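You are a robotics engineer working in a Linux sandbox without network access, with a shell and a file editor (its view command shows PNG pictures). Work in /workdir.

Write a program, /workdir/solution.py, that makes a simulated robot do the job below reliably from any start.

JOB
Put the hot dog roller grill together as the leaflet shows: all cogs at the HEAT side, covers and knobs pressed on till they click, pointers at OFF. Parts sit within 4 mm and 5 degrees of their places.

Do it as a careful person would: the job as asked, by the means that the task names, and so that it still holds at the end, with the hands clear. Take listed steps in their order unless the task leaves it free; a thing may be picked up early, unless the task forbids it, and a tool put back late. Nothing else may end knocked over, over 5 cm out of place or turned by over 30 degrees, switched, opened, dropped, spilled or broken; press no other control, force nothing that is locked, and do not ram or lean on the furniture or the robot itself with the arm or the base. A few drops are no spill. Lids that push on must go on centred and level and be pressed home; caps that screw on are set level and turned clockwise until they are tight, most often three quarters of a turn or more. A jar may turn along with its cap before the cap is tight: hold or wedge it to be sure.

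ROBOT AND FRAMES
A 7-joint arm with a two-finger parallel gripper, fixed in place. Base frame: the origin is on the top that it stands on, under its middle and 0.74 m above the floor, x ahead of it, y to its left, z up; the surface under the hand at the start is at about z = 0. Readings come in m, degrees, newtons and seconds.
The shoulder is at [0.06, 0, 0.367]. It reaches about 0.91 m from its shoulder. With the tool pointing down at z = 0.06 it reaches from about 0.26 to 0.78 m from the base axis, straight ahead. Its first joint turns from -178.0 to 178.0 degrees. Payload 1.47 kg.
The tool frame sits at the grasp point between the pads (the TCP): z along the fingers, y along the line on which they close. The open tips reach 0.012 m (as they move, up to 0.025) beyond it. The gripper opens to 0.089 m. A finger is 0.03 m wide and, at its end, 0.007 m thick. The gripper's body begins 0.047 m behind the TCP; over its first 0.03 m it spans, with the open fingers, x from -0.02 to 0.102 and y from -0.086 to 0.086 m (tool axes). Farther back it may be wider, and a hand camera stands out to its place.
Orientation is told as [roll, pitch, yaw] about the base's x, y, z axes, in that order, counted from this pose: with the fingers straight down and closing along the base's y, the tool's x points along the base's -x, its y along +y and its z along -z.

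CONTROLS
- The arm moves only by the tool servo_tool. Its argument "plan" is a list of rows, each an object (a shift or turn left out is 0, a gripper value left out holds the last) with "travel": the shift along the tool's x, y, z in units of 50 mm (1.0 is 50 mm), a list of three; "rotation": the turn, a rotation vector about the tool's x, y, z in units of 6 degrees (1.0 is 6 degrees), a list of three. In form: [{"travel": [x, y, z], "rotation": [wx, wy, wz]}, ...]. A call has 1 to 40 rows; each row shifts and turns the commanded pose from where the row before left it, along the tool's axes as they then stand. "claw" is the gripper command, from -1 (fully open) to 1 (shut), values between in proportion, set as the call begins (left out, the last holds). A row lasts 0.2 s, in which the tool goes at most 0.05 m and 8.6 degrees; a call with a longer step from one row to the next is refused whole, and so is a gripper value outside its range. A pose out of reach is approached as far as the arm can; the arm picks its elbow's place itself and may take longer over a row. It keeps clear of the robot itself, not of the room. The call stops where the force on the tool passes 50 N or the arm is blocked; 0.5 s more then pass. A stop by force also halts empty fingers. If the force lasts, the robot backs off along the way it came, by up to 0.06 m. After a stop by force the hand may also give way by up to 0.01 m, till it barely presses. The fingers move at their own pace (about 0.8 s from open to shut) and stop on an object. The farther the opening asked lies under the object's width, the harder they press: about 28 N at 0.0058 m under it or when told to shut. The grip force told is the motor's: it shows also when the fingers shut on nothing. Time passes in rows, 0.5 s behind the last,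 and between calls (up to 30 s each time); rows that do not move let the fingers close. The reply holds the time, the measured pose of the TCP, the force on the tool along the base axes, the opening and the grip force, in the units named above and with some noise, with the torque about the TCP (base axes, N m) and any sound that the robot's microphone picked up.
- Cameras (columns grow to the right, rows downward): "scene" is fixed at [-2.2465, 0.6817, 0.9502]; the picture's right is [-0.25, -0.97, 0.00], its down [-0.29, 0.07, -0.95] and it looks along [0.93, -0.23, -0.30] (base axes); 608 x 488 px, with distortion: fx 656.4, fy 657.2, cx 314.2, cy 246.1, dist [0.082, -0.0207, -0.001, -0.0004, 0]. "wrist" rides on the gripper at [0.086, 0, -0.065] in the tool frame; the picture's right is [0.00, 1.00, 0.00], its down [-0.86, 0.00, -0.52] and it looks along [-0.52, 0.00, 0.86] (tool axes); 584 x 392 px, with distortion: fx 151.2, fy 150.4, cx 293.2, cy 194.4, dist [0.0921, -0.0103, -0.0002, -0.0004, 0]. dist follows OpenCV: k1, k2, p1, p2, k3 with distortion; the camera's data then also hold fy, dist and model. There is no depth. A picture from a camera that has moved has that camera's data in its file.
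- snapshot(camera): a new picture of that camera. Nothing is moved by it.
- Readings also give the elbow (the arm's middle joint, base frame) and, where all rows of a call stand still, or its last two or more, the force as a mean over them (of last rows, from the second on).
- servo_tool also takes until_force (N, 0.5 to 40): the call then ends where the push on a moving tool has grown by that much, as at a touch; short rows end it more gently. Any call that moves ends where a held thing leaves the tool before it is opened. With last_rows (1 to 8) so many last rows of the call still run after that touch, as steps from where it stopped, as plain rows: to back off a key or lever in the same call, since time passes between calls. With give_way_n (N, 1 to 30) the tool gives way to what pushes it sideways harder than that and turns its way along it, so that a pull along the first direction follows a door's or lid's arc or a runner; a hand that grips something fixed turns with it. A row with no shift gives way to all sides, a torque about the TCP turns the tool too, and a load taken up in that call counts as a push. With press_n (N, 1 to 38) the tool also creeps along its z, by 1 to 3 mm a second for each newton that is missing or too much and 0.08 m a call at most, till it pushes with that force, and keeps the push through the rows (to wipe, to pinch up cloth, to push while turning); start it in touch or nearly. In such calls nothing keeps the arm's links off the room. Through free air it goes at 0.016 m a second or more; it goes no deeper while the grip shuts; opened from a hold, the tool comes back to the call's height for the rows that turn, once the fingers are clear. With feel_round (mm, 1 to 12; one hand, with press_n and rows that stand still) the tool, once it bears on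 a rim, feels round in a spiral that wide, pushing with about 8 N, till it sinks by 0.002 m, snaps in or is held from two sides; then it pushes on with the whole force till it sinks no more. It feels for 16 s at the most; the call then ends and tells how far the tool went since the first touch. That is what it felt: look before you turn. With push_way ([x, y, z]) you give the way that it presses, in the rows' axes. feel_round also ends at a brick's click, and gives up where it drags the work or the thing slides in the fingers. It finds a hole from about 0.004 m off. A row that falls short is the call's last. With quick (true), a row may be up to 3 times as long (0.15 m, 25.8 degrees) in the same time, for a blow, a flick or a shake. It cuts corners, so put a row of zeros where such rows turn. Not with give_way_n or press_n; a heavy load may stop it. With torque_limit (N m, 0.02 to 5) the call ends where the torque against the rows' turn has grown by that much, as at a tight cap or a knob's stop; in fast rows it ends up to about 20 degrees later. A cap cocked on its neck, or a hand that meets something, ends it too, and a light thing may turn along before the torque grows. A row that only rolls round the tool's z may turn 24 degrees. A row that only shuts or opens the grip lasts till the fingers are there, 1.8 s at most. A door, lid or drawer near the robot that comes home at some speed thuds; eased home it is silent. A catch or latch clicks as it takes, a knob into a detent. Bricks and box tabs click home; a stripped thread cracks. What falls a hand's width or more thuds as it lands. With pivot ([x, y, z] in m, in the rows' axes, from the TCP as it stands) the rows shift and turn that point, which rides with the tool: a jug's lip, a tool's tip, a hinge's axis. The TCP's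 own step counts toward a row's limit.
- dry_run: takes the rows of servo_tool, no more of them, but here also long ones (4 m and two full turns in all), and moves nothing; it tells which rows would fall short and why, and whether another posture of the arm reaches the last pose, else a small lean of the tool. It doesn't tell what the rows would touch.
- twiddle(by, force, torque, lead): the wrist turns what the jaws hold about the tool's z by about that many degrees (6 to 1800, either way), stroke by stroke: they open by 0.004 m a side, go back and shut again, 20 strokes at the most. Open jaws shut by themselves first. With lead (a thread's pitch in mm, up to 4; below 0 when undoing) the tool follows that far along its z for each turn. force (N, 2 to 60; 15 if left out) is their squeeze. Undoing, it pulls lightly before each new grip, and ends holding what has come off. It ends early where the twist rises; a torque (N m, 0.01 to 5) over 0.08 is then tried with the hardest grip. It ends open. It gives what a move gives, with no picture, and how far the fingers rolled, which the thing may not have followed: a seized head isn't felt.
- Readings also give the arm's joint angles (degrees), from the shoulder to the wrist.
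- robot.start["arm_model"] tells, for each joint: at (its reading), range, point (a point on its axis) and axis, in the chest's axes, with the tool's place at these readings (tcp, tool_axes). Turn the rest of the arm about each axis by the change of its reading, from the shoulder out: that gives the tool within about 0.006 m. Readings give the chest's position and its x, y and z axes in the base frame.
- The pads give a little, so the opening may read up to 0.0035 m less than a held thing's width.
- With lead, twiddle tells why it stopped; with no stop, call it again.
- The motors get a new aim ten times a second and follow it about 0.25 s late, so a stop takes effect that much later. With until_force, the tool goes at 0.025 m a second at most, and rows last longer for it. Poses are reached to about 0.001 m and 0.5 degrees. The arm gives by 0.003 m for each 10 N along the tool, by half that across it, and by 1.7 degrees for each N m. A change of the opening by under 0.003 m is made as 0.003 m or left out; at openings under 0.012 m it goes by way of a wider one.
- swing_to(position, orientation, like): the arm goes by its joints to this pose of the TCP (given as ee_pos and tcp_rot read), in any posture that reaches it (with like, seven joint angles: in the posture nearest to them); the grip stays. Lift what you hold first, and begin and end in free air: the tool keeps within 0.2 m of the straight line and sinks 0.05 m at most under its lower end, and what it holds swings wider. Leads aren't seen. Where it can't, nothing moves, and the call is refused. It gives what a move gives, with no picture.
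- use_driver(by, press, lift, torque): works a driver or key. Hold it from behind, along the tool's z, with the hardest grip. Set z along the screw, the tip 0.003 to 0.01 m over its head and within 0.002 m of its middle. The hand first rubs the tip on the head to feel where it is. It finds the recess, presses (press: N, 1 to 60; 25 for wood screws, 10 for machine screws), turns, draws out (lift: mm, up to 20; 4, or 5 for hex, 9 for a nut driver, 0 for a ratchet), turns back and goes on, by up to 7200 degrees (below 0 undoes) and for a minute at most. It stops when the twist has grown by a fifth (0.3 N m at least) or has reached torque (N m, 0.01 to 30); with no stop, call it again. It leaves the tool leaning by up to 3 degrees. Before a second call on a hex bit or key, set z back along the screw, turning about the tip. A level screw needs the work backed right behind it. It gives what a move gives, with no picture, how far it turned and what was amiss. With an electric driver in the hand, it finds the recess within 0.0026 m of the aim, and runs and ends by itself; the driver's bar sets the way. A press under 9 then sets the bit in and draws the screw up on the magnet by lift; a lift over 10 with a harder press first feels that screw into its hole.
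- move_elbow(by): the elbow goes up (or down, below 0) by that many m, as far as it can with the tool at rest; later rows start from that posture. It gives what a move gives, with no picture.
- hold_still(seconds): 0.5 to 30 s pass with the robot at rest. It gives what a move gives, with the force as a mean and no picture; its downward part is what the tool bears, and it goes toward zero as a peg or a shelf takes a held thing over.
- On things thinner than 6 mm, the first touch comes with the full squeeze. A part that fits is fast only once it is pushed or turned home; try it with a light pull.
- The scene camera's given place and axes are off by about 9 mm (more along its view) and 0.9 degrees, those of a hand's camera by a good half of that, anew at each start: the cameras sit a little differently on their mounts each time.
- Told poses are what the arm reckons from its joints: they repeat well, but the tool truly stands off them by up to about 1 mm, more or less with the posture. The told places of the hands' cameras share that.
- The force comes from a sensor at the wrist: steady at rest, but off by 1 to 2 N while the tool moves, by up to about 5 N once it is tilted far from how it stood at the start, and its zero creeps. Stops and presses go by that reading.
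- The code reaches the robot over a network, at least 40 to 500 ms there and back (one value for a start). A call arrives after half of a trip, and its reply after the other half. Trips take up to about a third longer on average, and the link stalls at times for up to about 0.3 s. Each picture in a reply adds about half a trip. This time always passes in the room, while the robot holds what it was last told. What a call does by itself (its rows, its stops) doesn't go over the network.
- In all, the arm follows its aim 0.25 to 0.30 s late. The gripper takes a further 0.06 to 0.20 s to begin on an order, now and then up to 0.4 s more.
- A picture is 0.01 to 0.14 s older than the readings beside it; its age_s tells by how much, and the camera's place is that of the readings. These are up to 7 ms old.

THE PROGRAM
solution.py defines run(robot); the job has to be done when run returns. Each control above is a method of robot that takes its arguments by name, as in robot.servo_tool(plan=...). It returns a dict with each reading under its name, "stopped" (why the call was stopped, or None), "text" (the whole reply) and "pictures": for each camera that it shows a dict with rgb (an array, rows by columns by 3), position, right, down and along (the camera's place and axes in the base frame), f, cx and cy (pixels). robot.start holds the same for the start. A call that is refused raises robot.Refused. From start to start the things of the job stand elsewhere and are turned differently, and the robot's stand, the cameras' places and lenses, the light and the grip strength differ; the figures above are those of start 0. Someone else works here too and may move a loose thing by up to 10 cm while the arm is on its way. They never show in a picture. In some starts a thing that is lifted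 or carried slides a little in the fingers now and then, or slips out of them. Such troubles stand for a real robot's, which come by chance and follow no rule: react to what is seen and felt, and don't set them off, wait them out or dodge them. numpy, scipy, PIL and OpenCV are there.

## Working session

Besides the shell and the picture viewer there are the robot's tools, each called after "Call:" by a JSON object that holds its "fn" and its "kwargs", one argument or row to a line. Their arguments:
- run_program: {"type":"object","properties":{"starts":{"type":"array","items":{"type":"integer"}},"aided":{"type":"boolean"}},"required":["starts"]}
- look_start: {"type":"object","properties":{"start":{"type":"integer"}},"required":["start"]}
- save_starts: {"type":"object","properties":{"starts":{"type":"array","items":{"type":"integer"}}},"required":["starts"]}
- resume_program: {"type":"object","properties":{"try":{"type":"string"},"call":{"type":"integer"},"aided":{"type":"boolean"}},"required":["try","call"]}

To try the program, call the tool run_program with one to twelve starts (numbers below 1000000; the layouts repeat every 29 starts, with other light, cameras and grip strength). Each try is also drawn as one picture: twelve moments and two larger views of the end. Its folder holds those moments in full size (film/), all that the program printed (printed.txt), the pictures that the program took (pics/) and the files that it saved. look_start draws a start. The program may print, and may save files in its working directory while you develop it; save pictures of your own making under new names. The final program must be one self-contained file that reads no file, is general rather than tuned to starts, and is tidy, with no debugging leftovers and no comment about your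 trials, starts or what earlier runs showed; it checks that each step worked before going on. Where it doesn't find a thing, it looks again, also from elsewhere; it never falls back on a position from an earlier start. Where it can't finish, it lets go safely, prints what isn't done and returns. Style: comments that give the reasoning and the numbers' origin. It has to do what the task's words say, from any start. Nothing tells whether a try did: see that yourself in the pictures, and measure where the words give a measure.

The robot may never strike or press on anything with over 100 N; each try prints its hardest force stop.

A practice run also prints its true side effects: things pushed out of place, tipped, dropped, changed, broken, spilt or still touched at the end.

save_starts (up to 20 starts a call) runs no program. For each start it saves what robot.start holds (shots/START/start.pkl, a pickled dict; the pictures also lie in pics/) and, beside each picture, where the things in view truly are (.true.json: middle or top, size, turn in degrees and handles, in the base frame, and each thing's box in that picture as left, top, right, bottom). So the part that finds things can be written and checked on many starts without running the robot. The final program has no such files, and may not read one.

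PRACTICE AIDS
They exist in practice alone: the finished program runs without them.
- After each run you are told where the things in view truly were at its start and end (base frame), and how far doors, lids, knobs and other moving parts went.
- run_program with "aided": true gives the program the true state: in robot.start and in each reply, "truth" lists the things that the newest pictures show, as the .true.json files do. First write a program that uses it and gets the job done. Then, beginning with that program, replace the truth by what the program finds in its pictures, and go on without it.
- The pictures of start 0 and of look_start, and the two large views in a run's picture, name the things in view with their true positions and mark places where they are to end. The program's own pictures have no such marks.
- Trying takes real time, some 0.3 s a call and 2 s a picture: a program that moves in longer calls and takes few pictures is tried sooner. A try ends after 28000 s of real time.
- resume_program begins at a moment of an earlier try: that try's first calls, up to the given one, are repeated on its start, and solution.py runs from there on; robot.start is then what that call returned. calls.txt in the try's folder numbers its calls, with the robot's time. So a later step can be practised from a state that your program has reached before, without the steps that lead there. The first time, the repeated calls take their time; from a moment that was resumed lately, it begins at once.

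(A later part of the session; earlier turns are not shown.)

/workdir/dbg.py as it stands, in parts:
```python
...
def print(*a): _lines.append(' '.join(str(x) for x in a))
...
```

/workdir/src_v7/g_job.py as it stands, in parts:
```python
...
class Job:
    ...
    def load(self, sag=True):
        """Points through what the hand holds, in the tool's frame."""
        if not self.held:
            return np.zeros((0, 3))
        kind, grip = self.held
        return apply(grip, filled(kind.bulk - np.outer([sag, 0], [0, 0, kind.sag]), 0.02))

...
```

```bash
cd /workdir; for s in 136 153 167; do echo "=== $s"; grep -n -B4 -A2 -E "passed|blocked" runs/046_start$s/trace.txt | cut -c1-250; done
```

```text
=== 136
553-  local grill [0.3 0.2 0.3] 0.05 1.0 180
554-  #416 servo plan=3 t910 [220.6 -12.6 129.1] [0.1 -0.2 -123.3] F[0.7 0.8 -0.2] M[-0.09 0.13 -0.02] g31.3 q[84 32 -109 169 -123 -37 45]  
555-  #417 servo plan=30 until=6 give_=2 t916 [220.3 -12.5 80.0] [0.1 -0.1 -123.2] F[0.6 0.8 3.5] M[-0.07 0.13 -0.02] g31.3 q[56 16 -83 172 -110 -17 28] stopped in row 27: TOUCH 
556-  touch at [-0.9 -0.   1.2] 0.1
557:  #418 servo plan=10 press=14 push_=[0.001745328365898309, -0.0017453257076118665, 0.9999969538288952] give_=3 t919 [220.6 -11.9 74.9] [-0.1 -0.1 -122.9] F[-0.3 -0.2 1.6] M[0.01 0.08 0.01] g31.6 q[50 15 -77 173 -106 -15 23] stopped in row 10: the
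558:  #419 servo plan=10 press=20 push_=[0.0017453283658983086, 0.001745325707611866, 0.9999969538288951] give_=3 t920 [220.7 -11.8 74.9] [0.0 -0.1 -123.0] F[0.1 -0.1 1.1] M[-0.09 0.09 -0.02] g31.6 q[50 15 -77 173 -106 -15 23] stopped in row 2: the f
559:  #420 servo plan=10 press=26 push_=[0.0017453283658983088, -0.0, 0.9999984769132877] give_=3 t922 [220.6 -12.2 74.9] [-0.1 -0.1 -123.0] F[0.2 0.3 1.1] M[-0.01 0.08 -0.01] g31.6 q[50 15 -77 173 -106 -15 23] stopped in row 2: the force on the tool
560-  #421 servo plan=1 claw=0.1 t924 [220.6 -12.2 74.9] [-0.1 -0.1 -123.0] F[0.5 0.6 -0.2] M[-0.06 0.09 -0.01] g40.8 q[50 15 -77 173 -106 -15 23]  {'heard': 'snap', 'stops so far': '3, the hardest at 57 N'}
561-  #422 servo plan=7 t926 [220.6 -12.0 119.4] [0.0 -0.1 -123.0] F[0.2 0.6 -0.2] M[-0.06 0.05 -0.01] g40.8 q[82 27 -106 169 -124 -32 46]  {'stops so far': '3, the hardest at 57 N'}
=== 153
480-  local grill [-1.   0.3  0.1] -0.05 1.0 54
481-  #358 servo plan=3 t633 [197.4 -88.7 128.5] [0.2 0.0 -116.5] F[0.1 -0.5 0.1] M[0.07 0.02 0.01] g31.2 q[56 31 -108 168 -124 -36 10]  
482-  #359 servo plan=30 until=6 give_=2 t639 [197.0 -89.2 79.5] [0.0 0.0 -116.5] F[-0.5 -0.4 2.0] M[0.07 0.04 0.00] g31.2 q[26 16 -80 171 -110 -17 -7] stopped in row 26: TOUCH 
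483-  touch at [ 0.6 -0.1  1.4] 0.0
484:  #360 servo plan=10 press=14 push_=[-0.0, -0.0, 1.0] give_=3 t642 [196.6 -89.4 76.1] [-0.2 0.0 -116.1] F[0.7 0.4 3.4] M[0.04 0.02 0.01] g31.7 q[22 16 -77 172 -108 -16 -10] stopped in row 10: the force on the tool passed its limit at 50 N (the re
485:  #361 servo plan=10 press=20 push_=[-0.0, 0.0034906514152237326, 0.9999939076577905] give_=3 t643 [196.7 -90.0 75.0] [-0.2 -0.1 -116.1] F[-0.1 -0.4 1.1] M[-0.02 -0.04 0.00] g32.0 q[20 15 -76 172 -108 -15 -10] stopped in row 3: the force on the t
486:  #362 servo plan=10 press=26 push_=[0.0017453283658983088, 0.0034906460986589448, 0.9999923845803574] give_=3 t644 [195.9 -89.9 74.9] [0.0 0.1 -116.3] F[0.1 0.6 2.5] M[0.07 -0.01 0.01] g32.0 q[19 14 -75 172 -107 -15 -12] stopped in row 2: the fo
487-  #363 servo plan=1 claw=0.1 t646 [195.8 -89.9 74.8] [0.0 0.1 -116.3] F[0.1 -0.3 0.3] M[0.04 0.02 0.01] g39.7 q[19 14 -75 172 -107 -14 -12]  {'heard': 'snap', 'stops so far': '3, the hardest at 50 N'}
488-  #364 servo plan=7 t648 [196.3 -90.1 119.9] [0.0 0.1 -116.3] F[0.2 -0.3 0.0] M[0.03 0.03 0.00] g39.7 q[52 26 -105 168 -126 -31 12]  {'stops so far': '3, the hardest at 50 N'}
=== 167
492-  local grill [-0.5  0.1  0.4] 0.0 1.0 160
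493-  #366 servo plan=3 t750 [201.3 -83.0 128.5] [-0.1 0.3 -178.2] F[-0.1 -0.2 -1.1] M[0.04 0.00 0.00] g31.5 q[57 31 -108 169 -123 -36 74]  
494-  #367 servo plan=30 until=6 give_=2 t756 [201.4 -83.3 79.1] [0.0 0.3 -178.2] F[-0.3 -0.6 1.7] M[0.07 0.03 0.01] g31.5 q[28 16 -80 172 -108 -17 55] stopped in row 27: TOUCH 
495-  touch at [ 0.3 -0.4  0.4] 0.3
496:  #368 servo plan=10 press=14 push_=[-0.0052359638314195805, -0.0, 0.9999862922474269] give_=3 t759 [201.1 -83.7 75.1] [0.0 0.2 -178.3] F[-0.8 0.1 4.0] M[0.07 0.08 0.05] g31.9 q[23 15 -76 172 -105 -15 51] stopped in row 10: the force on the tool 
497:  #369 servo plan=10 press=20 push_=[-0.003490651415223733, -0.0, 0.9999939076577905] give_=3 t760 [201.1 -83.9 75.1] [0.0 0.3 -178.3] F[0.3 -0.3 3.5] M[0.05 0.07 0.00] g31.9 q[23 14 -76 172 -105 -15 51] stopped in row 2: the force on the tool pa
498:  #370 servo plan=10 press=26 push_=[-0.0052359638314195805, -0.0, 0.9999862922474271] give_=3 t762 [201.1 -83.8 75.1] [0.0 0.1 -178.5] F[0.0 -0.2 4.9] M[0.10 0.00 -0.08] g31.9 q[23 15 -76 172 -106 -15 52] stopped in row 2: the force on the tool 
499-  #371 servo plan=1 claw=0.1 t764 [201.1 -83.7 75.1] [-0.1 0.2 -178.5] F[-0.3 -0.7 -0.8] M[0.12 -0.04 0.01] g39.9 q[23 15 -76 172 -106 -15 52]  {'heard': 'snap', 'stops so far': '3, the hardest at 62 N'}
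500-  #372 servo plan=7 t766 [201.0 -83.9 119.5] [-0.1 0.2 -178.4] F[-0.2 -0.1 -0.7] M[0.02 -0.04 -0.01] g39.9 q[54 27 -105 168 -124 -32 74]  {'stops so far': '3, the hardest at 62 N'}
```

```bash
cd /workdir; awk '/== control knob 10/{p=1} p' runs/046_start158/trace.txt | grep -v "snap$" | cut -c1-200 | head -150
```

```text
== control knob 10
Trouble with the control knob: it is not to be seen.
== control knob 10
  survey True [(0.23, -79.0, 80.0), (0.43, -7.0, -10.0), (0.23, 5.0, -10.0), (0.53, 65.0, -10.0), (0.63, 65.0, -10.0), (0.33, 89.0, -100.0)]
  #342 swing  t640 [317.6 49.5 210.2] [-0.1 0.4 141.0] F[-0.1 -0.4 -0.3] M[0.04 -0.01 0.00] g40.0 q[10 -32 1 167 0 45 50]  
  #343 swing_to REFUSED it found no way there; nothing moved
  #344 servo plan=11 t643 [265.2 -138.9 244.6] [0.2 0.0 80.9] F[0.0 -0.4 -0.3] M[0.04 0.00 -0.01] g40.0 q[-26 -42 -9 166 -7 56 71]  
  #345 swing_to REFUSED it found no way there; nothing moved
  #346 servo plan=11 t646 [104.3 -228.5 279.7] [0.0 0.1 20.8] F[0.2 -0.5 0.0] M[0.07 0.02 0.00] g40.0 q[-24 -71 -45 160 -42 85 121]  
  #347 servo plan=3 t648 [104.4 -228.4 279.6] [0.0 0.1 20.8] F[0.3 -0.4 -0.2] M[0.05 0.05 -0.01] g40.0 q[-24 -71 -45 160 -42 85 121]  
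  #349 swing  t651 [304.3 -227.2 280.0] [0.1 -0.1 102.1] F[0.1 -0.3 -0.1] M[0.03 0.02 0.00] g40.0 q[-42 -23 -1 148 -0 56 35]  
  #350 swing  t653 [489.9 -52.6 279.8] [-0.1 -0.1 -177.1] F[-0.2 -0.7 0.0] M[0.10 -0.02 0.00] g40.0 q[-9 -4 2 129 0 54 -10]  
  #351 servo plan=3 t654 [489.8 -52.9 279.8] [-0.1 0.0 -177.2] F[-0.3 -0.4 -0.2] M[0.06 -0.05 0.00] g40.0 q[-9 -4 2 129 0 54 -10]  
  #353 swing  t656 [392.7 -5.3 279.5] [0.0 0.2 -171.0] F[0.0 -0.6 0.0] M[0.09 0.00 0.00] g40.0 q[-1 -24 -0 148 0 55 -10]  
  #354 swing  t657 [291.8 20.7 280.4] [0.1 0.2 -165.0] F[-0.1 -0.8 0.2] M[0.11 0.00 0.00] g40.0 q[5 -49 0 164 0 65 -10]  
  #355 servo plan=3 t658 [292.0 20.5 280.2] [-0.1 0.1 -165.0] F[-0.1 -0.7 -0.2] M[0.09 -0.01 0.00] g40.0 q[5 -49 -0 164 0 66 -10]  
  #357 swing  t660 [362.2 141.2 279.6] [0.1 -0.1 -145.0] F[0.1 -0.7 -0.2] M[0.10 0.01 0.00] g40.0 q[24 -23 0 148 0 56 -10]  
  #358 swing  t662 [366.7 305.5 279.8] [0.0 -0.1 -125.2] F[0.0 -0.7 0.1] M[0.10 -0.01 0.00] g40.0 q[44 -4 1 129 0 55 -10]  
  #359 swing  t664 [287.0 483.3 279.9] [0.0 0.2 -105.1] F[0.0 -0.4 0.0] M[0.06 0.00 0.01] g40.0 q[65 14 -1 107 0 59 -10]  
  #360 servo plan=3 t667 [285.2 483.6 280.0] [0.1 0.2 -105.1] F[-0.2 -0.6 -0.1] M[0.08 -0.02 0.00] g40.0 q[66 14 -0 107 0 58 -10]  
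  #362 swing  t668 [327.4 573.7 280.1] [0.1 0.1 -105.1] F[-0.1 -0.5 -0.1] M[0.08 -0.01 0.00] g40.0 q[65 35 0 77 -0 69 -10]  
  #363 servo plan=3 t670 [327.4 573.5 280.2] [0.1 0.2 -105.1] F[0.0 -0.6 0.0] M[0.09 -0.01 0.00] g40.0 q[65 34 0 77 -0 68 -10]  
  #365 swing  t672 [215.3 509.6 279.4] [0.4 -0.2 -66.9] F[0.0 -0.4 -0.1] M[0.04 0.01 0.00] g40.0 q[70 14 3 107 -1 59 -39]  
  #366 swing  t673 [127.3 427.7 280.2] [0.2 -0.2 -28.8] F[-0.2 -0.6 -0.1] M[0.06 -0.03 0.01] g40.0 q[72 -4 10 130 0 54 -70]  
  #367 swing  t675 [65.8 332.8 280.1] [0.1 -0.2 9.0] F[0.0 -0.2 -0.1] M[0.02 0.01 0.00] g40.0 q[87 -24 2 148 1 56 -100]  
  #368 servo plan=3 t676 [66.0 333.3 280.2] [0.0 -0.1 8.9] F[0.3 -0.3 0.1] M[0.04 0.04 0.00] g40.0 q[87 -24 2 148 1 56 -100]  
    stock control knob [ 0.208 -0.331  0.   ] -59 0.97
    stock control knob [ 0.193 -0.007  0.015] -95 0.84
  #370 swing  t686 [278.0 261.6 254.2] [-0.1 0.0 -51.5] F[-0.2 -0.3 0.0] M[0.04 -0.03 0.00] g40.0 q[50 -19 -0 149 -0 50 -78]  
  #371 swing  t688 [400.6 69.1 227.6] [-0.3 0.0 -112.6] F[0.1 -0.5 -0.1] M[0.07 0.01 0.00] g40.0 q[12 -15 -0 150 0 45 -56]  
  #372 swing  t690 [375.4 -162.7 201.1] [0.0 0.0 -173.4] F[-0.1 -0.2 0.1] M[0.01 -0.02 -0.01] g40.0 q[-25 -10 -2 150 -0 39 -33]  
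  #373 swing  t692 [208.7 -330.5 174.6] [0.0 0.2 125.9] F[-0.1 -0.5 -0.2] M[0.07 -0.01 0.00] g40.0 q[-63 -4 -2 150 -0 34 -12]  
  #374 servo plan=12 until=8 t696 [207.6 -331.4 128.1] [0.0 0.2 125.9] F[-0.1 -0.5 0.1] M[0.08 -0.01 0.01] g40.0 q[-63 4 -3 151 1 24 -12]  
  refind [-1. -0.  0.] 0.4 1.0 1.0 TRUE[-0.5 1.2 0.0] yaw1.6 tilt0
  plan fit [0.36 -65.96 0.03 -13.71 0.00 0.00] [0.16 22.40 0.08 20.99 0.00 0.00]
  #376 servo plan=1 claw=0.01 t698 [207.7 -331.4 128.0] [0.0 0.2 125.9] F[-0.1 -0.3 0.1] M[0.04 -0.02 0.00] g44.0 q[-63 4 -3 151 1 24 -12]  
  #377 servo plan=5 t700 [207.4 -330.1 63.3] [-0.1 0.0 127.7] F[-0.2 -0.4 -0.1] M[0.05 -0.02 0.00] g44.0 q[-66 18 0 150 0 12 -14]  
  refind [0.1 0.1 0. ] -0.4 1.0 0.99 TRUE[-0.6 1.1 0.0] yaw0.6 tilt0
  #379 servo plan=3 t701 [207.5 -330.3 58.0] [-0.1 0.0 127.7] F[-0.3 -0.4 0.0] M[0.05 -0.04 0.00] g44.0 q[-66 19 0 150 0 11 -14]  
  #380 servo plan=8 until=5 t704 [207.4 -329.9 28.3] [-0.1 0.0 127.7] F[-0.1 -0.4 -0.1] M[0.06 -0.01 0.00] g44.0 q[-66 26 0 149 0 6 -14]  
  #381 servo plan=1 claw=1.0 t706 [207.4 -329.8 28.3] [-0.1 0.0 127.7] F[-0.3 -0.5 0.1] M[0.07 -0.04 0.00] g31.2 q[-66 26 0 149 0 6 -14]  
  #382 servo plan=6 t707 [207.5 -330.4 47.4] [-0.1 0.0 127.7] F[-0.2 -0.5 -0.4] M[0.07 -0.03 0.00] g31.2 q[-66 22 0 150 0 9 -14]  
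  grip [0. 0. 0.] [-0.  0.  0.] 1.0 TRUE[-0.0 -0.6 0.1] yaw-0.7 tilt0
  route [(0.36, -66, 83), (0.35, -22, 83), (0.35, -16, 83), (0.35, -16, 210), (0.34, 22, 210)]
  #384 servo plan=4 t710 [207.3 -330.3 83.9] [-0.1 0.0 127.7] F[0.1 -0.4 -0.2] M[0.06 0.02 0.00] g31.2 q[-66 13 0 151 0 16 -14]  
  #385 swing  t711 [316.0 -245.9 82.8] [-3.5 9.2 149.3] F[-0.3 -0.5 0.0] M[0.08 -0.02 0.02] g31.2 q[-67 13 23 158 18 2 -32]  
  #386 swing  t713 [385.4 -129.4 83.1] [-7.3 18.7 170.2] F[0.3 -0.8 -0.3] M[0.12 0.06 0.07] g31.2 q[-72 20 35 163 -20 -13 -12]  
  #387 swing  t714 [395.5 -95.4 83.7] [-7.4 18.7 171.9] F[-0.1 -0.5 -0.2] M[0.10 0.00 0.04] g31.2 q[-59 18 28 164 -23 -15 -3]  
  #388 servo plan=9 t717 [395.6 -96.1 210.5] [-7.4 18.8 171.8] F[0.2 -0.3 -0.2] M[0.07 0.05 0.03] g31.2 q[-147 37 114 163 -48 27 17]  
  #389 swing  t718 [403.5 20.0 209.8] [-7.4 18.5 176.0] F[0.0 -0.6 -0.2] M[0.11 0.03 0.04] g31.2 q[-134 34 123 165 -50 24 37]  
  #390 swing  t720 [374.5 129.2 210.1] [-7.5 18.5 -179.9] F[-0.1 -0.6 -0.2] M[0.11 0.00 0.05] g31.2 q[-118 32 129 166 -56 26 60]  
  #391 servo plan=3 t721 [374.5 129.4 210.1] [-7.5 18.5 -179.9] F[0.1 -0.5 -0.3] M[0.10 0.04 0.04] g31.2 q[-118 32 129 166 -56 26 60]  
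  #392 swing_to REFUSED it found no way there; nothing moved
Trouble with the control knob: it found no way there; nothing moved.
== control knob 10
  route [(0.34, 22, 210), (0.45, -2, 210), (0.3, -10, 210), (0.3, -10, 210)]
  #393 swing  t723 [448.9 70.1 209.7] [-3.7 9.6 141.9] F[-0.2 -0.4 -0.5] M[0.06 -0.02 0.02] g31.2 q[-96 25 107 147 -47 40 85]  
  #394 swing  t725 [509.7 -15.1 210.0] [0.3 0.1 103.0] F[-0.3 -0.3 -0.4] M[0.03 -0.05 0.00] g31.2 q[-80 43 86 127 -51 62 112]  
  #395 swing  t726 [432.8 -39.3 210.1] [0.0 -0.2 99.1] F[-0.2 -0.6 -0.5] M[0.07 -0.03 -0.01] g31.2 q[-104 41 100 142 -49 58 112]  
  #396 swing  t728 [355.0 -51.9 210.3] [0.0 0.1 95.0] F[0.1 -0.5 -0.1] M[0.06 0.02 0.00] g31.2 q[-127 48 116 156 -50 61 113]  
  #397 servo plan=32 until=8 t735 [355.3 -51.8 63.3] [0.0 0.0 95.1] F[0.0 -0.3 0.1] M[0.03 0.01 0.00] g31.2 q[-90 36 63 155 -78 32 130]  
  #398 servo plan=26 until=4 t739 [355.9 -52.0 34.4] [0.0 -0.1 95.1] F[-0.4 -1.0 1.6] M[0.21 -0.05 0.01] g31.2 q[-83 42 55 152 -87 33 136] stopped in row 16: TOUCH 
  #399 servo plan=1 claw=0.1 t740 [355.9 -52.0 34.4] [0.0 -0.1 95.1] F[-0.1 -0.5 0.0] M[0.08 0.00 0.01] g40.0 q[-83 42 55 152 -87 33 136]  
  #400 servo plan=7 t742 [355.7 -52.7 79.3] [0.0 -0.1 95.1] F[0.0 -0.3 -0.2] M[0.04 0.00 0.01] g40.0 q[-94 33 69 156 -72 32 125]  
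  #401 servo plan=6 t744 [355.2 -52.5 175.1] [0.0 0.0 95.1] F[0.0 -0.4 -0.1] M[0.05 0.00 0.00] g40.0 q[-125 40 109 158 -52 51 113]  
  #402 swing  t746 [319.2 138.2 279.9] [0.0 0.1 -151.6] F[0.1 -0.3 -0.3] M[0.03 0.01 -0.01] g40.0 q[-91 56 127 151 -43 75 37]  
  #403 servo plan=3 t748 [318.4 137.6 279.8] [0.0 0.0 -151.8] F[0.0 -0.5 0.1] M[0.07 0.00 0.00] g40.0 q[-91 56 127 151 -43 75 38]  
  refind grill [-0.8  0.   0. ] 1.0
  survey False [(0.27, -14.0, 10.0), (0.37, -14.0, 100.0), (0.27, -14.0, 100.0), (0.27, -2.0, -80.0)]
  #405 swing  t750 [317.7 -64.3 219.6] [0.0 -0.2 156.0] F[-0.1 -0.3 0.0] M[0.03 -0.02 0.00] g40.0 q[-139 54 123 162 -48 66 48]  
  #406 servo plan=3 t752 [318.1 -64.0 219.9] [0.1 -0.2 156.1] F[-0.1 -0.4 -0.1] M[0.04 -0.01 0.00] g40.0 q[-139 54 123 162 -48 66 48]  
  #408 swing  t754 [415.2 -88.5 219.9] [-0.1 0.0 65.9] F[-0.5 -0.2 -0.3] M[0.02 -0.08 0.01] g40.0 q[-115 44 104 143 -50 62 138]  
  #409 servo plan=3 t756 [415.0 -88.3 219.9] [-0.1 0.0 66.0] F[-0.4 -0.3 -0.1] M[0.03 -0.06 0.01] g40.0 q[-115 44 104 144 -50 62 138]  
  #411 swing  t758 [317.3 -64.1 220.4] [-0.1 -0.2 66.0] F[-0.2 -0.1 0.3] M[0.00 -0.03 0.01] g40.0 q[-138 56 123 162 -49 67 139]  
  #412 servo plan=3 t759 [318.6 -64.5 219.8] [0.1 -0.1 66.0] F[-0.3 -0.5 -0.1] M[0.07 -0.04 0.00] g40.0 q[-138 56 122 162 -49 67 139]  
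  #414 swing  t762 [323.7 -36.6 219.7] [0.2 0.1 161.9] F[-0.2 -0.6 0.0] M[0.07 -0.02 0.00] g40.0 q[-133 55 123 162 -49 66 49]  
  #415 swing  t764 [326.1 -9.5 219.5] [0.1 -0.1 -101.9] F[-0.3 -0.4 0.0] M[0.04 -0.04 0.00] g40.0 q[-126 55 123 162 -49 66 -41]  
  #416 servo plan=3 t766 [326.1 -9.5 219.4] [0.1 -0.1 -102.0] F[-0.2 -0.4 0.0] M[0.05 -0.04 0.01] g40.0 q[-126 55 123 162 -49 66 -41]  
    stock control knob [ 0.357 -0.052  0.   ] -93 1.0
  #418 swing  t775 [342.5 -31.0 197.2] [-0.2 -3.0 175.2] F[-0.4 -0.7 0.1] M[0.09 -0.06 -0.01] g40.0 q[-122 49 113 157 -51 63 38]  
  #419 swing  t777 [357.4 -55.1 175.4] [0.0 -6.3 92.2] F[0.0 -0.4 -0.2] M[0.06 0.02 0.00] g40.0 q[-125 44 104 157 -50 52 110]  
  #420 servo plan=10 until=8 t780 [357.1 -54.8 135.2] [0.0 -6.3 92.3] F[-0.3 -0.4 0.0] M[0.06 -0.04 0.00] g40.0 q[-117 39 92 158 -55 42 112]  
  refind [ 0.  -0.3  0. ] 0.6 1.0 1.0 TRUE[-0.3 -1.9 0.0] yaw1.3 tilt0
  plan fit [0.30 -10.48 0.04 74.60 -1.59 5.78] [0.16 22.06 0.09 20.66 -5.61 2.12]
  #422 servo plan=1 claw=0.01 t782 [357.1 -54.7 135.2] [-0.2 -5.8 92.4] F[-0.3 -0.6 -0.1] M[0.09 -0.05 0.00] g44.0 q[-117 39 92 158 -56 42 112]  
  #423 servo plan=5 t784 [356.9 -55.2 70.5] [0.0 -5.9 94.7] F[0.0 -0.7 0.0] M[0.11 0.00 0.01] g44.0 q[-96 38 66 154 -70 32 119]  
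  refind [ 0.  -0.5  0. ] -2.0 1.0 0.96 TRUE[-0.3 -1.4 0.0] yaw1.1 tilt0
  #425 servo plan=3 t786 [356.6 -55.2 66.3] [0.0 -5.9 93.8] F[-0.2 -0.6 0.0] M[0.08 -0.02 0.00] g44.0 q[-94 38 64 154 -71 31 120]  
  #426 servo plan=8 until=5 t788 [356.1 -55.3 35.5] [0.0 -5.8 93.8] F[-0.1 -0.3 0.3] M[0.04 -0.01 0.00] g44.0 q[-86 42 54 151 -80 29 127]  
  #427 servo plan=1 claw=1.0 t789 [356.1 -55.3 35.5] [0.0 -5.8 93.8] F[0.0 -0.2 0.2] M[0.03 0.01 0.01] g29.5 q[-86 42 54 151 -80 29 127]  
  #428 servo plan=6 t791 [356.4 -55.1 55.3] [0.0 -5.8 93.8] F[-0.1 -0.4 -0.4] M[0.07 -0.02 0.00] g29.5 q[-91 39 60 153 -74 30 123]  
  grip [-0.  0. -0.] [0. 0. 0.] 1.0 TRUE[-0.6 0.2 -0.1] yaw0.2 tilt0
  route [(0.3, -10, 90), (0.38, -6, 90), (0.38, -6, 210), (0.45, -2, 210), (0.34, 22, 210)]
  #430 servo plan=4 t793 [356.5 -55.4 90.3] [0.0 -5.8 93.8] F[0.0 -0.4 -0.3] M[0.06 0.01 0.00] g29.5 q[-102 35 73 156 -63 32 115]  
  #431 swing  t795 [433.3 -42.1 90.6] [-3.5 6.4 97.9] F[-0.1 -0.5 -0.3] M[0.06 -0.01 0.02] g29.5 q[-58 21 46 147 -59 23 123]  
  #432 servo plan=8 t798 [433.1 -42.6 209.9] [-3.7 6.2 97.5] F[-0.4 -0.4 -0.3] M[0.06 -0.05 0.01] g29.5 q[-118 23 113 148 -41 44 108]  
  #433 swing  t799 [509.8 -18.8 210.3] [-7.4 18.6 100.9] F[-0.3 -0.2 -0.5] M[0.00 -0.07 0.03] g29.5 q[-77 15 81 137 -52 42 120]  
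  #434 swing  t802 [448.7 67.7 210.0] [-7.4 18.8 140.3] F[-0.5 -0.5 -0.3] M[0.08 -0.06 0.04] g29.5 q[-18 -13 31 157 -13 17 64]  
  #435 swing  t803 [374.8 127.5 210.1] [-7.3 18.7 -179.8] F[-0.3 -0.4 -0.4] M[0.08 -0.03 0.02] g29.5 q[20 -24 3 170 4 14 18]  
  #436 servo plan=3 t805 [375.2 127.3 210.2] [-7.3 18.7 -179.8] F[-0.3 -0.3 -0.3] M[0.07 -0.02 0.02] g29.5 q[20 -24 3 170 4 14 18]  
  #437 swing  t806 [407.9 162.5 193.6] [-13.4 21.4 175.0] F[-0.6 -0.2 -0.2] M[0.06 -0.05 0.02] g29.5 q[44 -11 -26 165 -26 0 45]  
  #438 swing  t808 [415.8 181.1 169.4] [-16.6 22.1 173.0] F[0.5 -0.2 0.0] M[0.05 0.08 0.04] g29.5 q[53 1 -38 161 -44 -12 64]  
  #439 swing  t810 [401.7 166.4 165.0] [-14.7 21.0 176.7] F[-0.1 -0.5 -0.2] M[0.09 0.02 0.04] g29.5 q[87 12 -80 154 -89 -22 104]  
  #440 swing  t811 [375.6 127.5 209.9] [-7.5 18.7 -180.0] F[-0.3 -0.2 0.0] M[0.05 -0.01 0.03] g29.5 q[109 32 -108 149 -114 -41 130]  
  route [(0.34, 22, 210), (0.16, 22, 175)]
  #441 servo plan=5 t813 [319.2 105.0 198.2] [-4.6 10.6 -179.0] F[-0.1 -0.4 -0.3] M[0.07 0.00 0.03] g29.5 q[110 36 -111 152 -122 -47 133]  
  #442 servo plan=5 t815 [263.5 82.7 187.0] [-2.2 2.2 -178.8] F[-0.2 -0.4 -0.1] M[0.06 -0.01 0.02] g29.5 q[110 39 -112 157 -128 -51 135]  
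  #443 servo plan=5 t817 [208.0 59.7 175.5] [0.1 -6.1 -178.7] F[-0.1 -0.5 -0.3] M[0.06 -0.02 -0.01] g29.5 q[110 40 -111 162 -133 -53 135]  
  #444 servo plan=10 until=8 t819 [208.2 60.0 138.8] [0.1 -6.1 -178.7] F[-0.1 -0.4 -0.1] M[0.04 -0.02 -0.01] g29.5 q[101 34 -100 163 -128 -44 132]  
  grip [ 0. -0.  0.] [0. 0. 0.] 1.0 TRUE[-0.5 -0.1 0.4] yaw-0.3 tilt0
  local grill [ 0.3 -1.5 -0.1] -0.0 1.0 171
  #446 servo plan=3 t821 [207.0 60.3 135.5] [0.1 -6.1 -178.7] F[-0.3 -0.7 -0.2] M[0.08 -0.05 -0.01] g29.5 q[101 34 -99 164 -128 -43 131]  
  #447 servo plan=30 until=6 give_=2 t827 [207.0 59.8 87.2] [0.0 -6.1 -178.6] F[0.0 -0.3 0.3] M[0.04 -0.01 -0.01] g29.5 q[81 29 -78 165 -115 -32 119] stopped in row 26: TOUCH 
  touch at [0.  0.3 1.4] 0.1
  #448 servo plan=10 press=14 push_=[0.1062640713362332, -0.0, 0.9943379441332045] give_=3 t830 [207.4 59.9 86.2] [0.0 -6.2 -178.6] F[-0.3 -0.4 13.5] M[0.03 0.07 0.00] g29.5 q[80 29 -77 165 -115 -32 1
  #449 servo plan=1 claw=0.1 t831 [207.3 60.0 86.1] [0.0 -6.1 -178.6] F[-0.2 -0.5 0.0] M[0.06 -0.02 0.00] g40.5 q[80 29 -77 165 -115 -32 118]  
  #450 servo plan=7 t833 [207.5 60.1 128.2] [0.1 -6.1 -178.7] F[-0.3 -0.6 -0.3] M[0.08 -0.04 -0.01] g40.5 q[98 33 -96 164 -126 -42 129]  
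  #451 servo plan=4 t835 [206.7 59.7 175.1] [0.1 -6.1 -178.7] F[-0.1 -0.4 -0.2] M[0.03 -0.01 -0.01] g40.5 q[110 40 -111 162 -133 -53 135]  
  #452 servo plan=3 t836 [206.7 59.8 175.1] [0.1 -6.1 -178.7] F[-0.2 -0.3 -0.1] M[0.02 -0.03 0.00] g40.5 q[110 40 -111 162 -133 -53 135]  
  local grill [ 0.3 -1.5  0.1] 0.04 0.95 183
    fitted 1.0 [0.4]
  RESULT control knob True [-0.1  0.1 -0. ] -0.1 TRUE[-1.6 -0.1 -0.4] yaw-0.4 tilt0
  #454 servo plan=5 t839 [262.5 82.8 186.6] [-2.4 2.2 -178.6] F[-0.4 -0.4 0.0] M[0.06 -0.04 0.01] g40.5 q[111 39 -112 157 -128 -51 134]  
  #455 servo plan=5 t841 [318.0 105.9 198.1] [-5.0 10.3 -178.9] F[-0.2 -0.4 0.0] M[0.06 -0.01 0.02] g40.5 q[111 35 -111 152 -122 -46 134]  
  #456 servo plan=5 t842 [374.4 128.4 209.7] [-7.2 18.6 -179.7] F[-0.3 -0.1 -0.3] M[0.05 -0.03 0.02] g40.5 q[110 31 -108 148 -116 -40 131]  
  #457 servo plan=3 t844 [374.4 128.3 209.7] [-7.2 18.6 -179.7] F[-0.3 -0.2 -0.2] M[0.05 -0.03 0.02] g40.5 q[110 31 -108 148 -116 -40 131]  
  #458 swing  t845 [400.7 167.7 164.8] [-14.5 20.6 176.7] F[-0.1 -0.4 0.2] M[0.09 0.02 0.04] g40.5 q[87 13 -80 153 -91 -22 107]  
  #459 swing  t847 [413.8 181.7 168.7] [-16.5 21.9 173.3] F[0.2 -0.1 0.0] M[0.04 0.06 0.03] g40.5 q[67 2 -55 159 -61 -12 79]  
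  #460 swing  t848 [407.2 162.8 194.0] [-13.2 21.5 174.9] F[0.0 -0.4 0.1] M[0.08 0.04 0.03] g40.5 q[43 -11 -26 165 -28 0 48]  
  #461 swing  t850 [374.8 127.9 209.9] [-7.6 18.7 180.0] F[-0.2 -0.1 -0.2] M[0.04 -0.01 0.03] g40.5 q[22 -24 0 170 1 14 20]  
  #462 swing  t851 [337.9 112.8 240.0] [-0.1 0.1 -157.8] F[-0.3 -0.3 -0.2] M[0.03 -0.04 0.01] g40.5 q[22 -27 0 158 0 49 -0]  
  #463 servo plan=3 t853 [338.1 112.9 240.0] [-0.1 0.0 -157.9] F[-0.2 -0.5 -0.2] M[0.06 -0.03 0.01] g40.5 q[22 -27 0 158 0 49 -0]  
  #464 swing  t854 [324.4 141.0 239.6] [0.0 0.0 -151.9] F[-0.3 -0.3 -0.1] M[0.04 -0.03 0.00] g40.5 q[27 -27 1 158 0 49 -0]  
  #465 servo plan=3 t855 [324.7 140.9 239.7] [-0.1 0.0 -152.0] F[-0.1 -0.5 0.0] M[0.07 -0.01 0.01] g40.5 q[27 -27 1 158 0 49 -0]  
FINAL ok 1/0 3/0 1/0 2/0 1/0 1/0 0/1 2/1 1/0 1/0
cpu 94.944329105
```

```bash
cd /workdir; python3 -c "
import pickle
for s,ks in ((136,range(416,422)),(153,range(359,364)),(167,range(367,372))):
    L=pickle.load(open(f'runs/046_start{s}/log.pkl','rb'))
    for k in ks:
        print(s,k,{a:b for a,b in L[k][1].items() if a!='plan'}); print('   ',L[k][2]['text'].replace('\n',' | ')[:900])
"; grep -h -A3 "touch at" runs/046_start1{51,64,78,86,62,71,46}/trace.txt | grep -E "press=" | cut -c1-40,110-260 | grep -v "g2[0-9]\.\|g30\." | head -30
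```

```text
136 416 {}
    time_s: 909.6 | ee_pos: [0.2206, -0.0126, 0.1291] | tcp_rot: [0.1, -0.2, -123.3] | force: [0.7, 0.8, -0.2] | mean force: [0.6, 0.46, -0.49] | moment: [-0.09, 0.13, -0.02] | finger_gap: 0.0313 | grasp_force: 26.6 | joint angles: [84.1, 32.3, -108.7, 169.0, -123.0, -36.9, 44.8] | elbow: [0.124, 0.1368, 0.6241] | joints allow a turn about the tool's z of: [150.0, -90.0] | chest position: [0.0001, 0.0001, 0.3671] | chest axes: [[1.0, 0.0, 0.0], [0.0, 1.0, 0.0], [0.0, 0.0, 1.0]]
136 417 {'until_force': 6, 'give_way_n': 2}
    time_s: 916.0 | ee_pos: [0.2203, -0.0125, 0.08] | tcp_rot: [0.1, -0.1, -123.2] | force: [0.6, 0.8, 3.5] | moment: [-0.07, 0.13, -0.02] | finger_gap: 0.0313 | grasp_force: 27.2 | joint angles: [56.4, 16.1, -82.7, 171.9, -109.8, -16.8, 27.8] | elbow: [0.152, 0.0439, 0.6472] | joints allow a turn about the tool's z of: [160.0, -80.0] | chest position: [0.0001, 0.0001, 0.3671] | chest axes: [[1.0, 0.0, 0.0], [0.0, 1.0, 0.0], [0.0, 0.0, 1.0]] | stopped in row 27: the force on the tool changed by as much as was asked; the commanded pose now lies on the row's line, as far along as the tool got
136 418 {'press_n': 14, 'push_way': [0.001745328365898309, -0.0017453257076118665, 0.9999969538288952], 'give_way_n': 3}
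    time_s: 919.1 | ee_pos: [0.2206, -0.0119, 0.0749] | tcp_rot: [-0.1, -0.1, -122.9] | force: [-0.3, -0.2, 1.6] | mean force: [-0.88, 0.41, 13.14] | moment: [0.01, 0.08, 0.01] | finger_gap: 0.0316 | grasp_force: 26.5 | joint angles: [50.3, 14.6, -77.2, 172.6, -105.9, -14.8, 22.9] | elbow: [0.154, 0.0329, 0.648] | joints allow a turn about the tool's z of: [160.0, -80.0] | chest position: [0.0001, 0.0001, 0.3671] | chest axes: [[1.0, 0.0, 0.0], [0.0, 1.0, 0.0], [0.0, 0.0, 1.0]] | stops so far: 1, the hardest at 50 N | stopped in row 10: the force on the tool passed its limit at 50 N (the readings are from after the stop); the commanded pose is now the measured one
136 419 {'press_n': 20, 'push_way': [0.0017453283658983086, 0.001745325707611866, 0.9999969538288951], 'give_way_n': 3}
    time_s: 920.5 | ee_pos: [0.2207, -0.0118, 0.0749] | tcp_rot: [0.0, -0.1, -123.0] | force: [0.1, -0.1, 1.1] | mean force: [-3.35, -0.52, 22.31] | moment: [-0.09, 0.09, -0.02] | finger_gap: 0.0316 | grasp_force: 26.3 | joint angles: [50.4, 14.7, -77.2, 172.6, -106.0, -14.8, 23.1] | elbow: [0.154, 0.0329, 0.648] | joints allow a turn about the tool's z of: [160.0, -80.0] | chest position: [0.0001, 0.0001, 0.3671] | chest axes: [[1.0, 0.0, 0.0], [0.0, 1.0, 0.0], [0.0, 0.0, 1.0]] | stops so far: 2, the hardest at 50 N | stopped in row 2: the force on the tool passed its limit at 50 N (the readings are from after the stop); the commanded pose is now the measured one
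136 420 {'press_n': 26, 'push_way': [0.0017453283658983088, -0.0, 0.9999984769132877], 'give_way_n': 3}
    time_s: 921.8 | ee_pos: [0.2206, -0.0122, 0.0749] | tcp_rot: [-0.1, -0.1, -123.0] | force: [0.2, 0.3, 1.1] | mean force: [-4.0, -1.06, 26.13] | moment: [-0.01, 0.08, -0.01] | finger_gap: 0.0316 | grasp_force: 26.7 | joint angles: [50.0, 14.6, -77.1, 172.6, -106.0, -14.7, 22.9] | elbow: [0.1542, 0.0321, 0.6481] | joints allow a turn about the tool's z of: [160.0, -80.0] | chest position: [0.0001, 0.0001, 0.3671] | chest axes: [[1.0, 0.0, 0.0], [0.0, 1.0, 0.0], [0.0, 0.0, 1.0]] | stops so far: 3, the hardest at 57 N | stopped in row 2: the force on the tool passed its limit at 57 N (the readings are from after the stop); the commanded pose is now the measured one
136 421 {'claw': 0.09909909909909909}
    time_s: 923.5 | ee_pos: [0.2206, -0.0122, 0.0749] | tcp_rot: [-0.1, -0.1, -123.0] | force: [0.5, 0.6, -0.2] | mean force: [0.33, 0.22, -0.21] | moment: [-0.06, 0.09, -0.01] | finger_gap: 0.0408 | grasp_force: 0.1 | joint angles: [50.0, 14.6, -77.1, 172.6, -106.0, -14.7, 22.8] | elbow: [0.1542, 0.0321, 0.6481] | joints allow a turn about the tool's z of: [160.0, -80.0] | chest position: [0.0001, 0.0001, 0.3671] | chest axes: [[1.0, 0.0, 0.0], [0.0, 1.0, 0.0], [0.0, 0.0, 1.0]] | heard: snap | stops so far: 3, the hardest at 57 N
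153 359 {'until_force': 6, 'give_way_n': 2}
    time_s: 639.1 | ee_pos: [0.197, -0.0892, 0.0795] | tcp_rot: [0.0, 0.0, -116.5] | force: [-0.5, -0.4, 2.0] | moment: [0.07, 0.04, 0.0] | finger_gap: 0.0312 | grasp_force: 28.3 | joint angles: [25.5, 15.9, -80.3, 171.2, -110.3, -16.8, -6.8] | elbow: [0.1631, -0.0079, 0.646] | joints allow a turn about the tool's z of: [190.0, -50.0] | chest position: [-0.0, -0.0, 0.367] | chest axes: [[1.0, 0.0, 0.0], [0.0, 1.0, 0.0], [0.0, 0.0, 1.0]] | stopped in row 26: the force on the tool changed by as much as was asked; the commanded pose now lies on the row's line, as far along as the tool got
153 360 {'press_n': 14, 'push_way': [-0.0, -0.0, 1.0], 'give_way_n': 3}
    time_s: 642.2 | ee_pos: [0.1966, -0.0894, 0.0761] | tcp_rot: [-0.2, 0.0, -116.1] | force: [0.7, 0.4, 3.4] | mean force: [-1.57, 0.44, 12.93] | moment: [0.04, 0.02, 0.01] | finger_gap: 0.0317 | grasp_force: 27.5 | joint angles: [21.5, 15.5, -76.6, 171.5, -108.3, -15.8, -9.7] | elbow: [0.1619, -0.0141, 0.6462] | joints allow a turn about the tool's z of: [190.0, -50.0] | chest position: [-0.0, -0.0, 0.367] | chest axes: [[1.0, 0.0, 0.0001], [0.0, 1.0, 0.0], [-0.0001, 0.0, 1.0]] | stops so far: 1, the hardest at 50 N | stopped in row 10: the force on the tool passed its limit at 50 N (the readings are from after the stop); the commanded pose is now the measured one
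153 361 {'press_n': 20, 'push_way': [-0.0, 0.0034906514152237326, 0.9999939076577905], 'give_way_n': 3}
    time_s: 643.3 | ee_pos: [0.1967, -0.09, 0.075] | tcp_rot: [-0.2, -0.1, -116.1] | force: [-0.1, -0.4, 1.1] | mean force: [-1.9, 0.12, 12.41] | moment: [-0.02, -0.04, 0.0] | finger_gap: 0.032 | grasp_force: 27.9 | joint angles: [20.3, 15.1, -75.6, 171.6, -107.6, -15.2, -10.5] | elbow: [0.161, -0.017, 0.6471] | joints allow a turn about the tool's z of: [190.0, -50.0] | chest position: [-0.0, -0.0, 0.367] | chest axes: [[1.0, 0.0, 0.0], [0.0, 1.0, 0.0], [0.0, 0.0, 1.0]] | stops so far: 2, the hardest at 50 N | stopped in row 3: the force on the tool passed its limit at 50 N (the readings are from after the stop); the commanded pose is now the measured one
153 362 {'press_n': 26, 'push_way': [0.0017453283658983088, 0.0034906460986589448, 0.9999923845803574], 'give_way_n': 3}
    time_s: 644.4 | ee_pos: [0.1959, -0.0899, 0.0749] | tcp_rot: [0.0, 0.1, -116.3] | force: [0.1, 0.6, 2.5] | mean force: [-4.12, 0.36, 24.32] | moment: [0.07, -0.01, 0.01] | finger_gap: 0.032 | grasp_force: 27.7 | joint angles: [19.0, 14.3, -75.2, 172.0, -107.2, -14.6, -11.7] | elbow: [0.1571, -0.0199, 0.648] | joints allow a turn about the tool's z of: [190.0, -50.0] | chest position: [-0.0, -0.0, 0.367] | chest axes: [[1.0, 0.0, 0.0], [0.0, 1.0, 0.0], [0.0, 0.0, 1.0]] | stops so far: 3, the hardest at 50 N | stopped in row 2: the force on the tool passed its limit at 50 N (the readings are from after the stop); the commanded pose is now the measured one
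153 363 {'claw': 0.09909909909909909}
    time_s: 645.5 | ee_pos: [0.1958, -0.0899, 0.0748] | tcp_rot: [0.0, 0.1, -116.3] | force: [0.1, -0.3, 0.3] | mean force: [-0.06, -0.24, 0.76] | moment: [0.04, 0.02, 0.01] | finger_gap: 0.0397 | grasp_force: 0.0 | joint angles: [18.9, 14.2, -75.1, 172.0, -107.1, -14.5, -11.8] | elbow: [0.157, -0.021, 0.648] | joints allow a turn about the tool's z of: [190.0, -50.0] | chest position: [-0.0, -0.0, 0.367] | chest axes: [[1.0, 0.0, 0.0], [0.0, 1.0, 0.0], [0.0, 0.0, 1.0]] | heard: snap | stops so far: 3, the hardest at 50 N
167 367 {'until_force': 6, 'give_way_n': 2}
    time_s: 756.1 | ee_pos: [0.2014, -0.0833, 0.0791] | tcp_rot: [0.0, 0.3, -178.2] | force: [-0.3, -0.6, 1.7] | moment: [0.07, 0.03, 0.01] | finger_gap: 0.0315 | grasp_force: 26.8 | joint angles: [27.7, 15.9, -80.4, 171.7, -108.4, -16.8, 55.0] | elbow: [0.1619, -0.0051, 0.646] | joints allow a turn about the tool's z of: [130.0, -110.0] | chest position: [0.0, -0.0001, 0.3669] | chest axes: [[1.0, 0.0, 0.0], [0.0, 1.0, 0.0], [0.0, 0.0, 1.0]] | stopped in row 27: the force on the tool changed by as much as was asked; the commanded pose now lies on the row's line, as far along as the tool got
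167 368 {'press_n': 14, 'push_way': [-0.0052359638314195805, -0.0, 0.9999862922474269], 'give_way_n': 3}
    time_s: 759.1 | ee_pos: [0.2011, -0.0837, 0.0751] | tcp_rot: [0.0, 0.2, -178.3] | force: [-0.8, 0.1, 4.0] | mean force: [-1.34, 0.15, 13.2] | moment: [0.07, 0.08, 0.05] | finger_gap: 0.0319 | grasp_force: 27.5 | joint angles: [23.0, 14.6, -76.4, 172.4, -105.4, -14.9, 51.2] | elbow: [0.1591, -0.0141, 0.6469] | joints allow a turn about the tool's z of: [130.0, -110.0] | chest position: [0.0, -0.0001, 0.3669] | chest axes: [[1.0, 0.0, 0.0001], [0.0, 1.0, 0.0], [-0.0001, 0.0, 1.0]] | stops so far: 1, the hardest at 54 N | stopped in row 10: the force on the tool passed its limit at 54 N (the readings are from after the stop); the commanded pose is now the measured one
167 369 {'press_n': 20, 'push_way': [-0.003490651415223733, -0.0, 0.9999939076577905], 'give_way_n': 3}
    time_s: 760.3 | ee_pos: [0.2011, -0.0839, 0.0751] | tcp_rot: [0.0, 0.3, -178.3] | force: [0.3, -0.3, 3.5] | mean force: [-4.07, 0.66, 29.68] | moment: [0.05, 0.07, 0.0] | finger_gap: 0.0319 | grasp_force: 27.3 | joint angles: [22.7, 14.3, -76.4, 172.4, -105.3, -14.7, 50.9] | elbow: [0.1582, -0.014, 0.6481] | joints allow a turn about the tool's z of: [130.0, -110.0] | chest position: [0.0, -0.0001, 0.3669] | chest axes: [[1.0, 0.0, 0.0], [0.0, 1.0, 0.0], [0.0, 0.0, 1.0]] | stops so far: 2, the hardest at 54 N | stopped in row 2: the force on the tool passed its limit at 50 N (the readings are from after the stop); the commanded pose is now the measured one
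167 370 {'press_n': 26, 'push_way': [-0.0052359638314195805, -0.0, 0.9999862922474271], 'give_way_n': 3}
    time_s: 761.5 | ee_pos: [0.2011, -0.0838, 0.0751] | tcp_rot: [0.0, 0.1, -178.5] | force: [0.0, -0.2, 4.9] | mean force: [-4.83, 0.84, 35.34] | moment: [0.1, 0.0, -0.08] | finger_gap: 0.0319 | grasp_force: 26.9 | joint angles: [23.1, 14.8, -76.4, 172.3, -105.6, -15.1, 51.7] | elbow: [0.1599, -0.013, 0.6471] | joints allow a turn about the tool's z of: [130.0, -110.0] | chest position: [0.0, -0.0001, 0.3669] | chest axes: [[1.0, 0.0, 0.0], [0.0, 1.0, -0.0001], [0.0, 0.0001, 1.0]] | stops so far: 3, the hardest at 62 N | stopped in row 2: the force on the tool passed its limit at 62 N (the readings are from after the stop); the commanded pose is now the measured one
167 371 {'claw': 0.09909909909909909}
    time_s: 763.5 | ee_pos: [0.2011, -0.0837, 0.0751] | tcp_rot: [-0.1, 0.2, -178.5] | force: [-0.3, -0.7, -0.8] | mean force: [-0.32, -0.48, 0.68] | moment: [0.12, -0.04, 0.01] | finger_gap: 0.0399 | grasp_force: 0.0 | joint angles: [22.9, 14.7, -76.3, 172.3, -105.5, -15.0, 51.5] | elbow: [0.1589, -0.0141, 0.6469] | joints allow a turn about the tool's z of: [130.0, -110.0] | chest position: [0.0, -0.0001, 0.3669] | chest axes: [[1.0, 0.0, 0.0], [0.0, 1.0, 0.0], [0.0, 0.0, 1.0]] | heard: snap | stops so far: 3, the hardest at 62 N
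  #420 servo plan=10 press=14 push_=[-0.85.6 77.5] [0.3 0.1 161.4] F[-2.3 0.3 12.8] M[0.18 -0.02 0.04] g31.2 q[-63 9 -4 161 3 10 -51]  {'heard': 'snap'}
  #363 servo plan=10 press=14 push_=[-0. 3.0 26.3] M[-0.03 0.08 -0.06] g31.6 q[-2 17 -75 170 -107 -18 32]  {'heard': 'snap'}
```

```bash
cd /workdir; cat ex.sh; cat > t49.py <<'E'
import pickle,glob,numpy as np,sys
for f in sorted(glob.glob('runs/04[0-9]_*/log.pkl')):
    L=pickle.load(open(f,'rb')); out=[];prev=False
    n=0
    for k,(nm,a,r) in enumerate(L):
        if isinstance(r,dict) and 'joint angles' in r:
            q=r['joint angles']; w=abs(q[2])>70 and abs(q[4])<85 
            n+=w
            if w and not prev: out.append((k,nm[:5],int(q[2]),int(q[4])))
            prev=w
    print(f[5:20],n,out[:8])
E
python3 t49.py; ls e*.py; cat e14.py
```

```text
cd /workdir; cat src/[a-y]_*.py $1 dbg.py > solution.py; python3 -m py_compile solution.py
040_start9/log. 0 []
041_start23/log 1 [(0, 'start', -74, -43)]
042_start125/lo 2 [(0, 'start', 113, -49)]
042_start151/lo 0 []
042_start164/lo 0 []
042_start172/lo 0 []
042_start178/lo 0 []
042_start186/lo 0 []
043_start172/lo 0 []
044_start125/lo 2 [(0, 'start', 113, -49)]
044_start151/lo 10 [(339, 'servo', -99, -5)]
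045_start151/lo 0 []
046_start136/lo 0 []
046_start146/lo 4 [(404, 'servo', -110, 48)]
046_start150/lo 0 []
046_start151/lo 0 []
046_start153/lo 0 []
046_start158/lo 27 [(388, 'servo', 114, -47), (401, 'servo', 108, -52), (430, 'servo', 73, -62), (432, 'servo', 112, -40)]
046_start162/lo 0 []
046_start164/lo 0 []
046_start167/lo 0 []
046_start171/lo 0 []
046_start178/lo 0 []
046_start186/lo 0 []
e1.py
e10.py
e11.py
e12.py
e13.py
e14.py
e2.py
e3.py
e4.py
e5.py
e6.py
e7.py
e8.py
e9.py
ed.py

def run(robot):
    job=Job(robot); arm=job.arm; arm.width=0.023
    for b,roll in ((10,-86),(-20,0),(-45,35),(40,-140),(0,-40)):
        print('TRY',b,roll)
        try:
            arm.glide(gate(b,roll)[0][0]); arm.flip_wrist(); arm.flip_wrist()
        except Exception as e: print('EXC',e)
```

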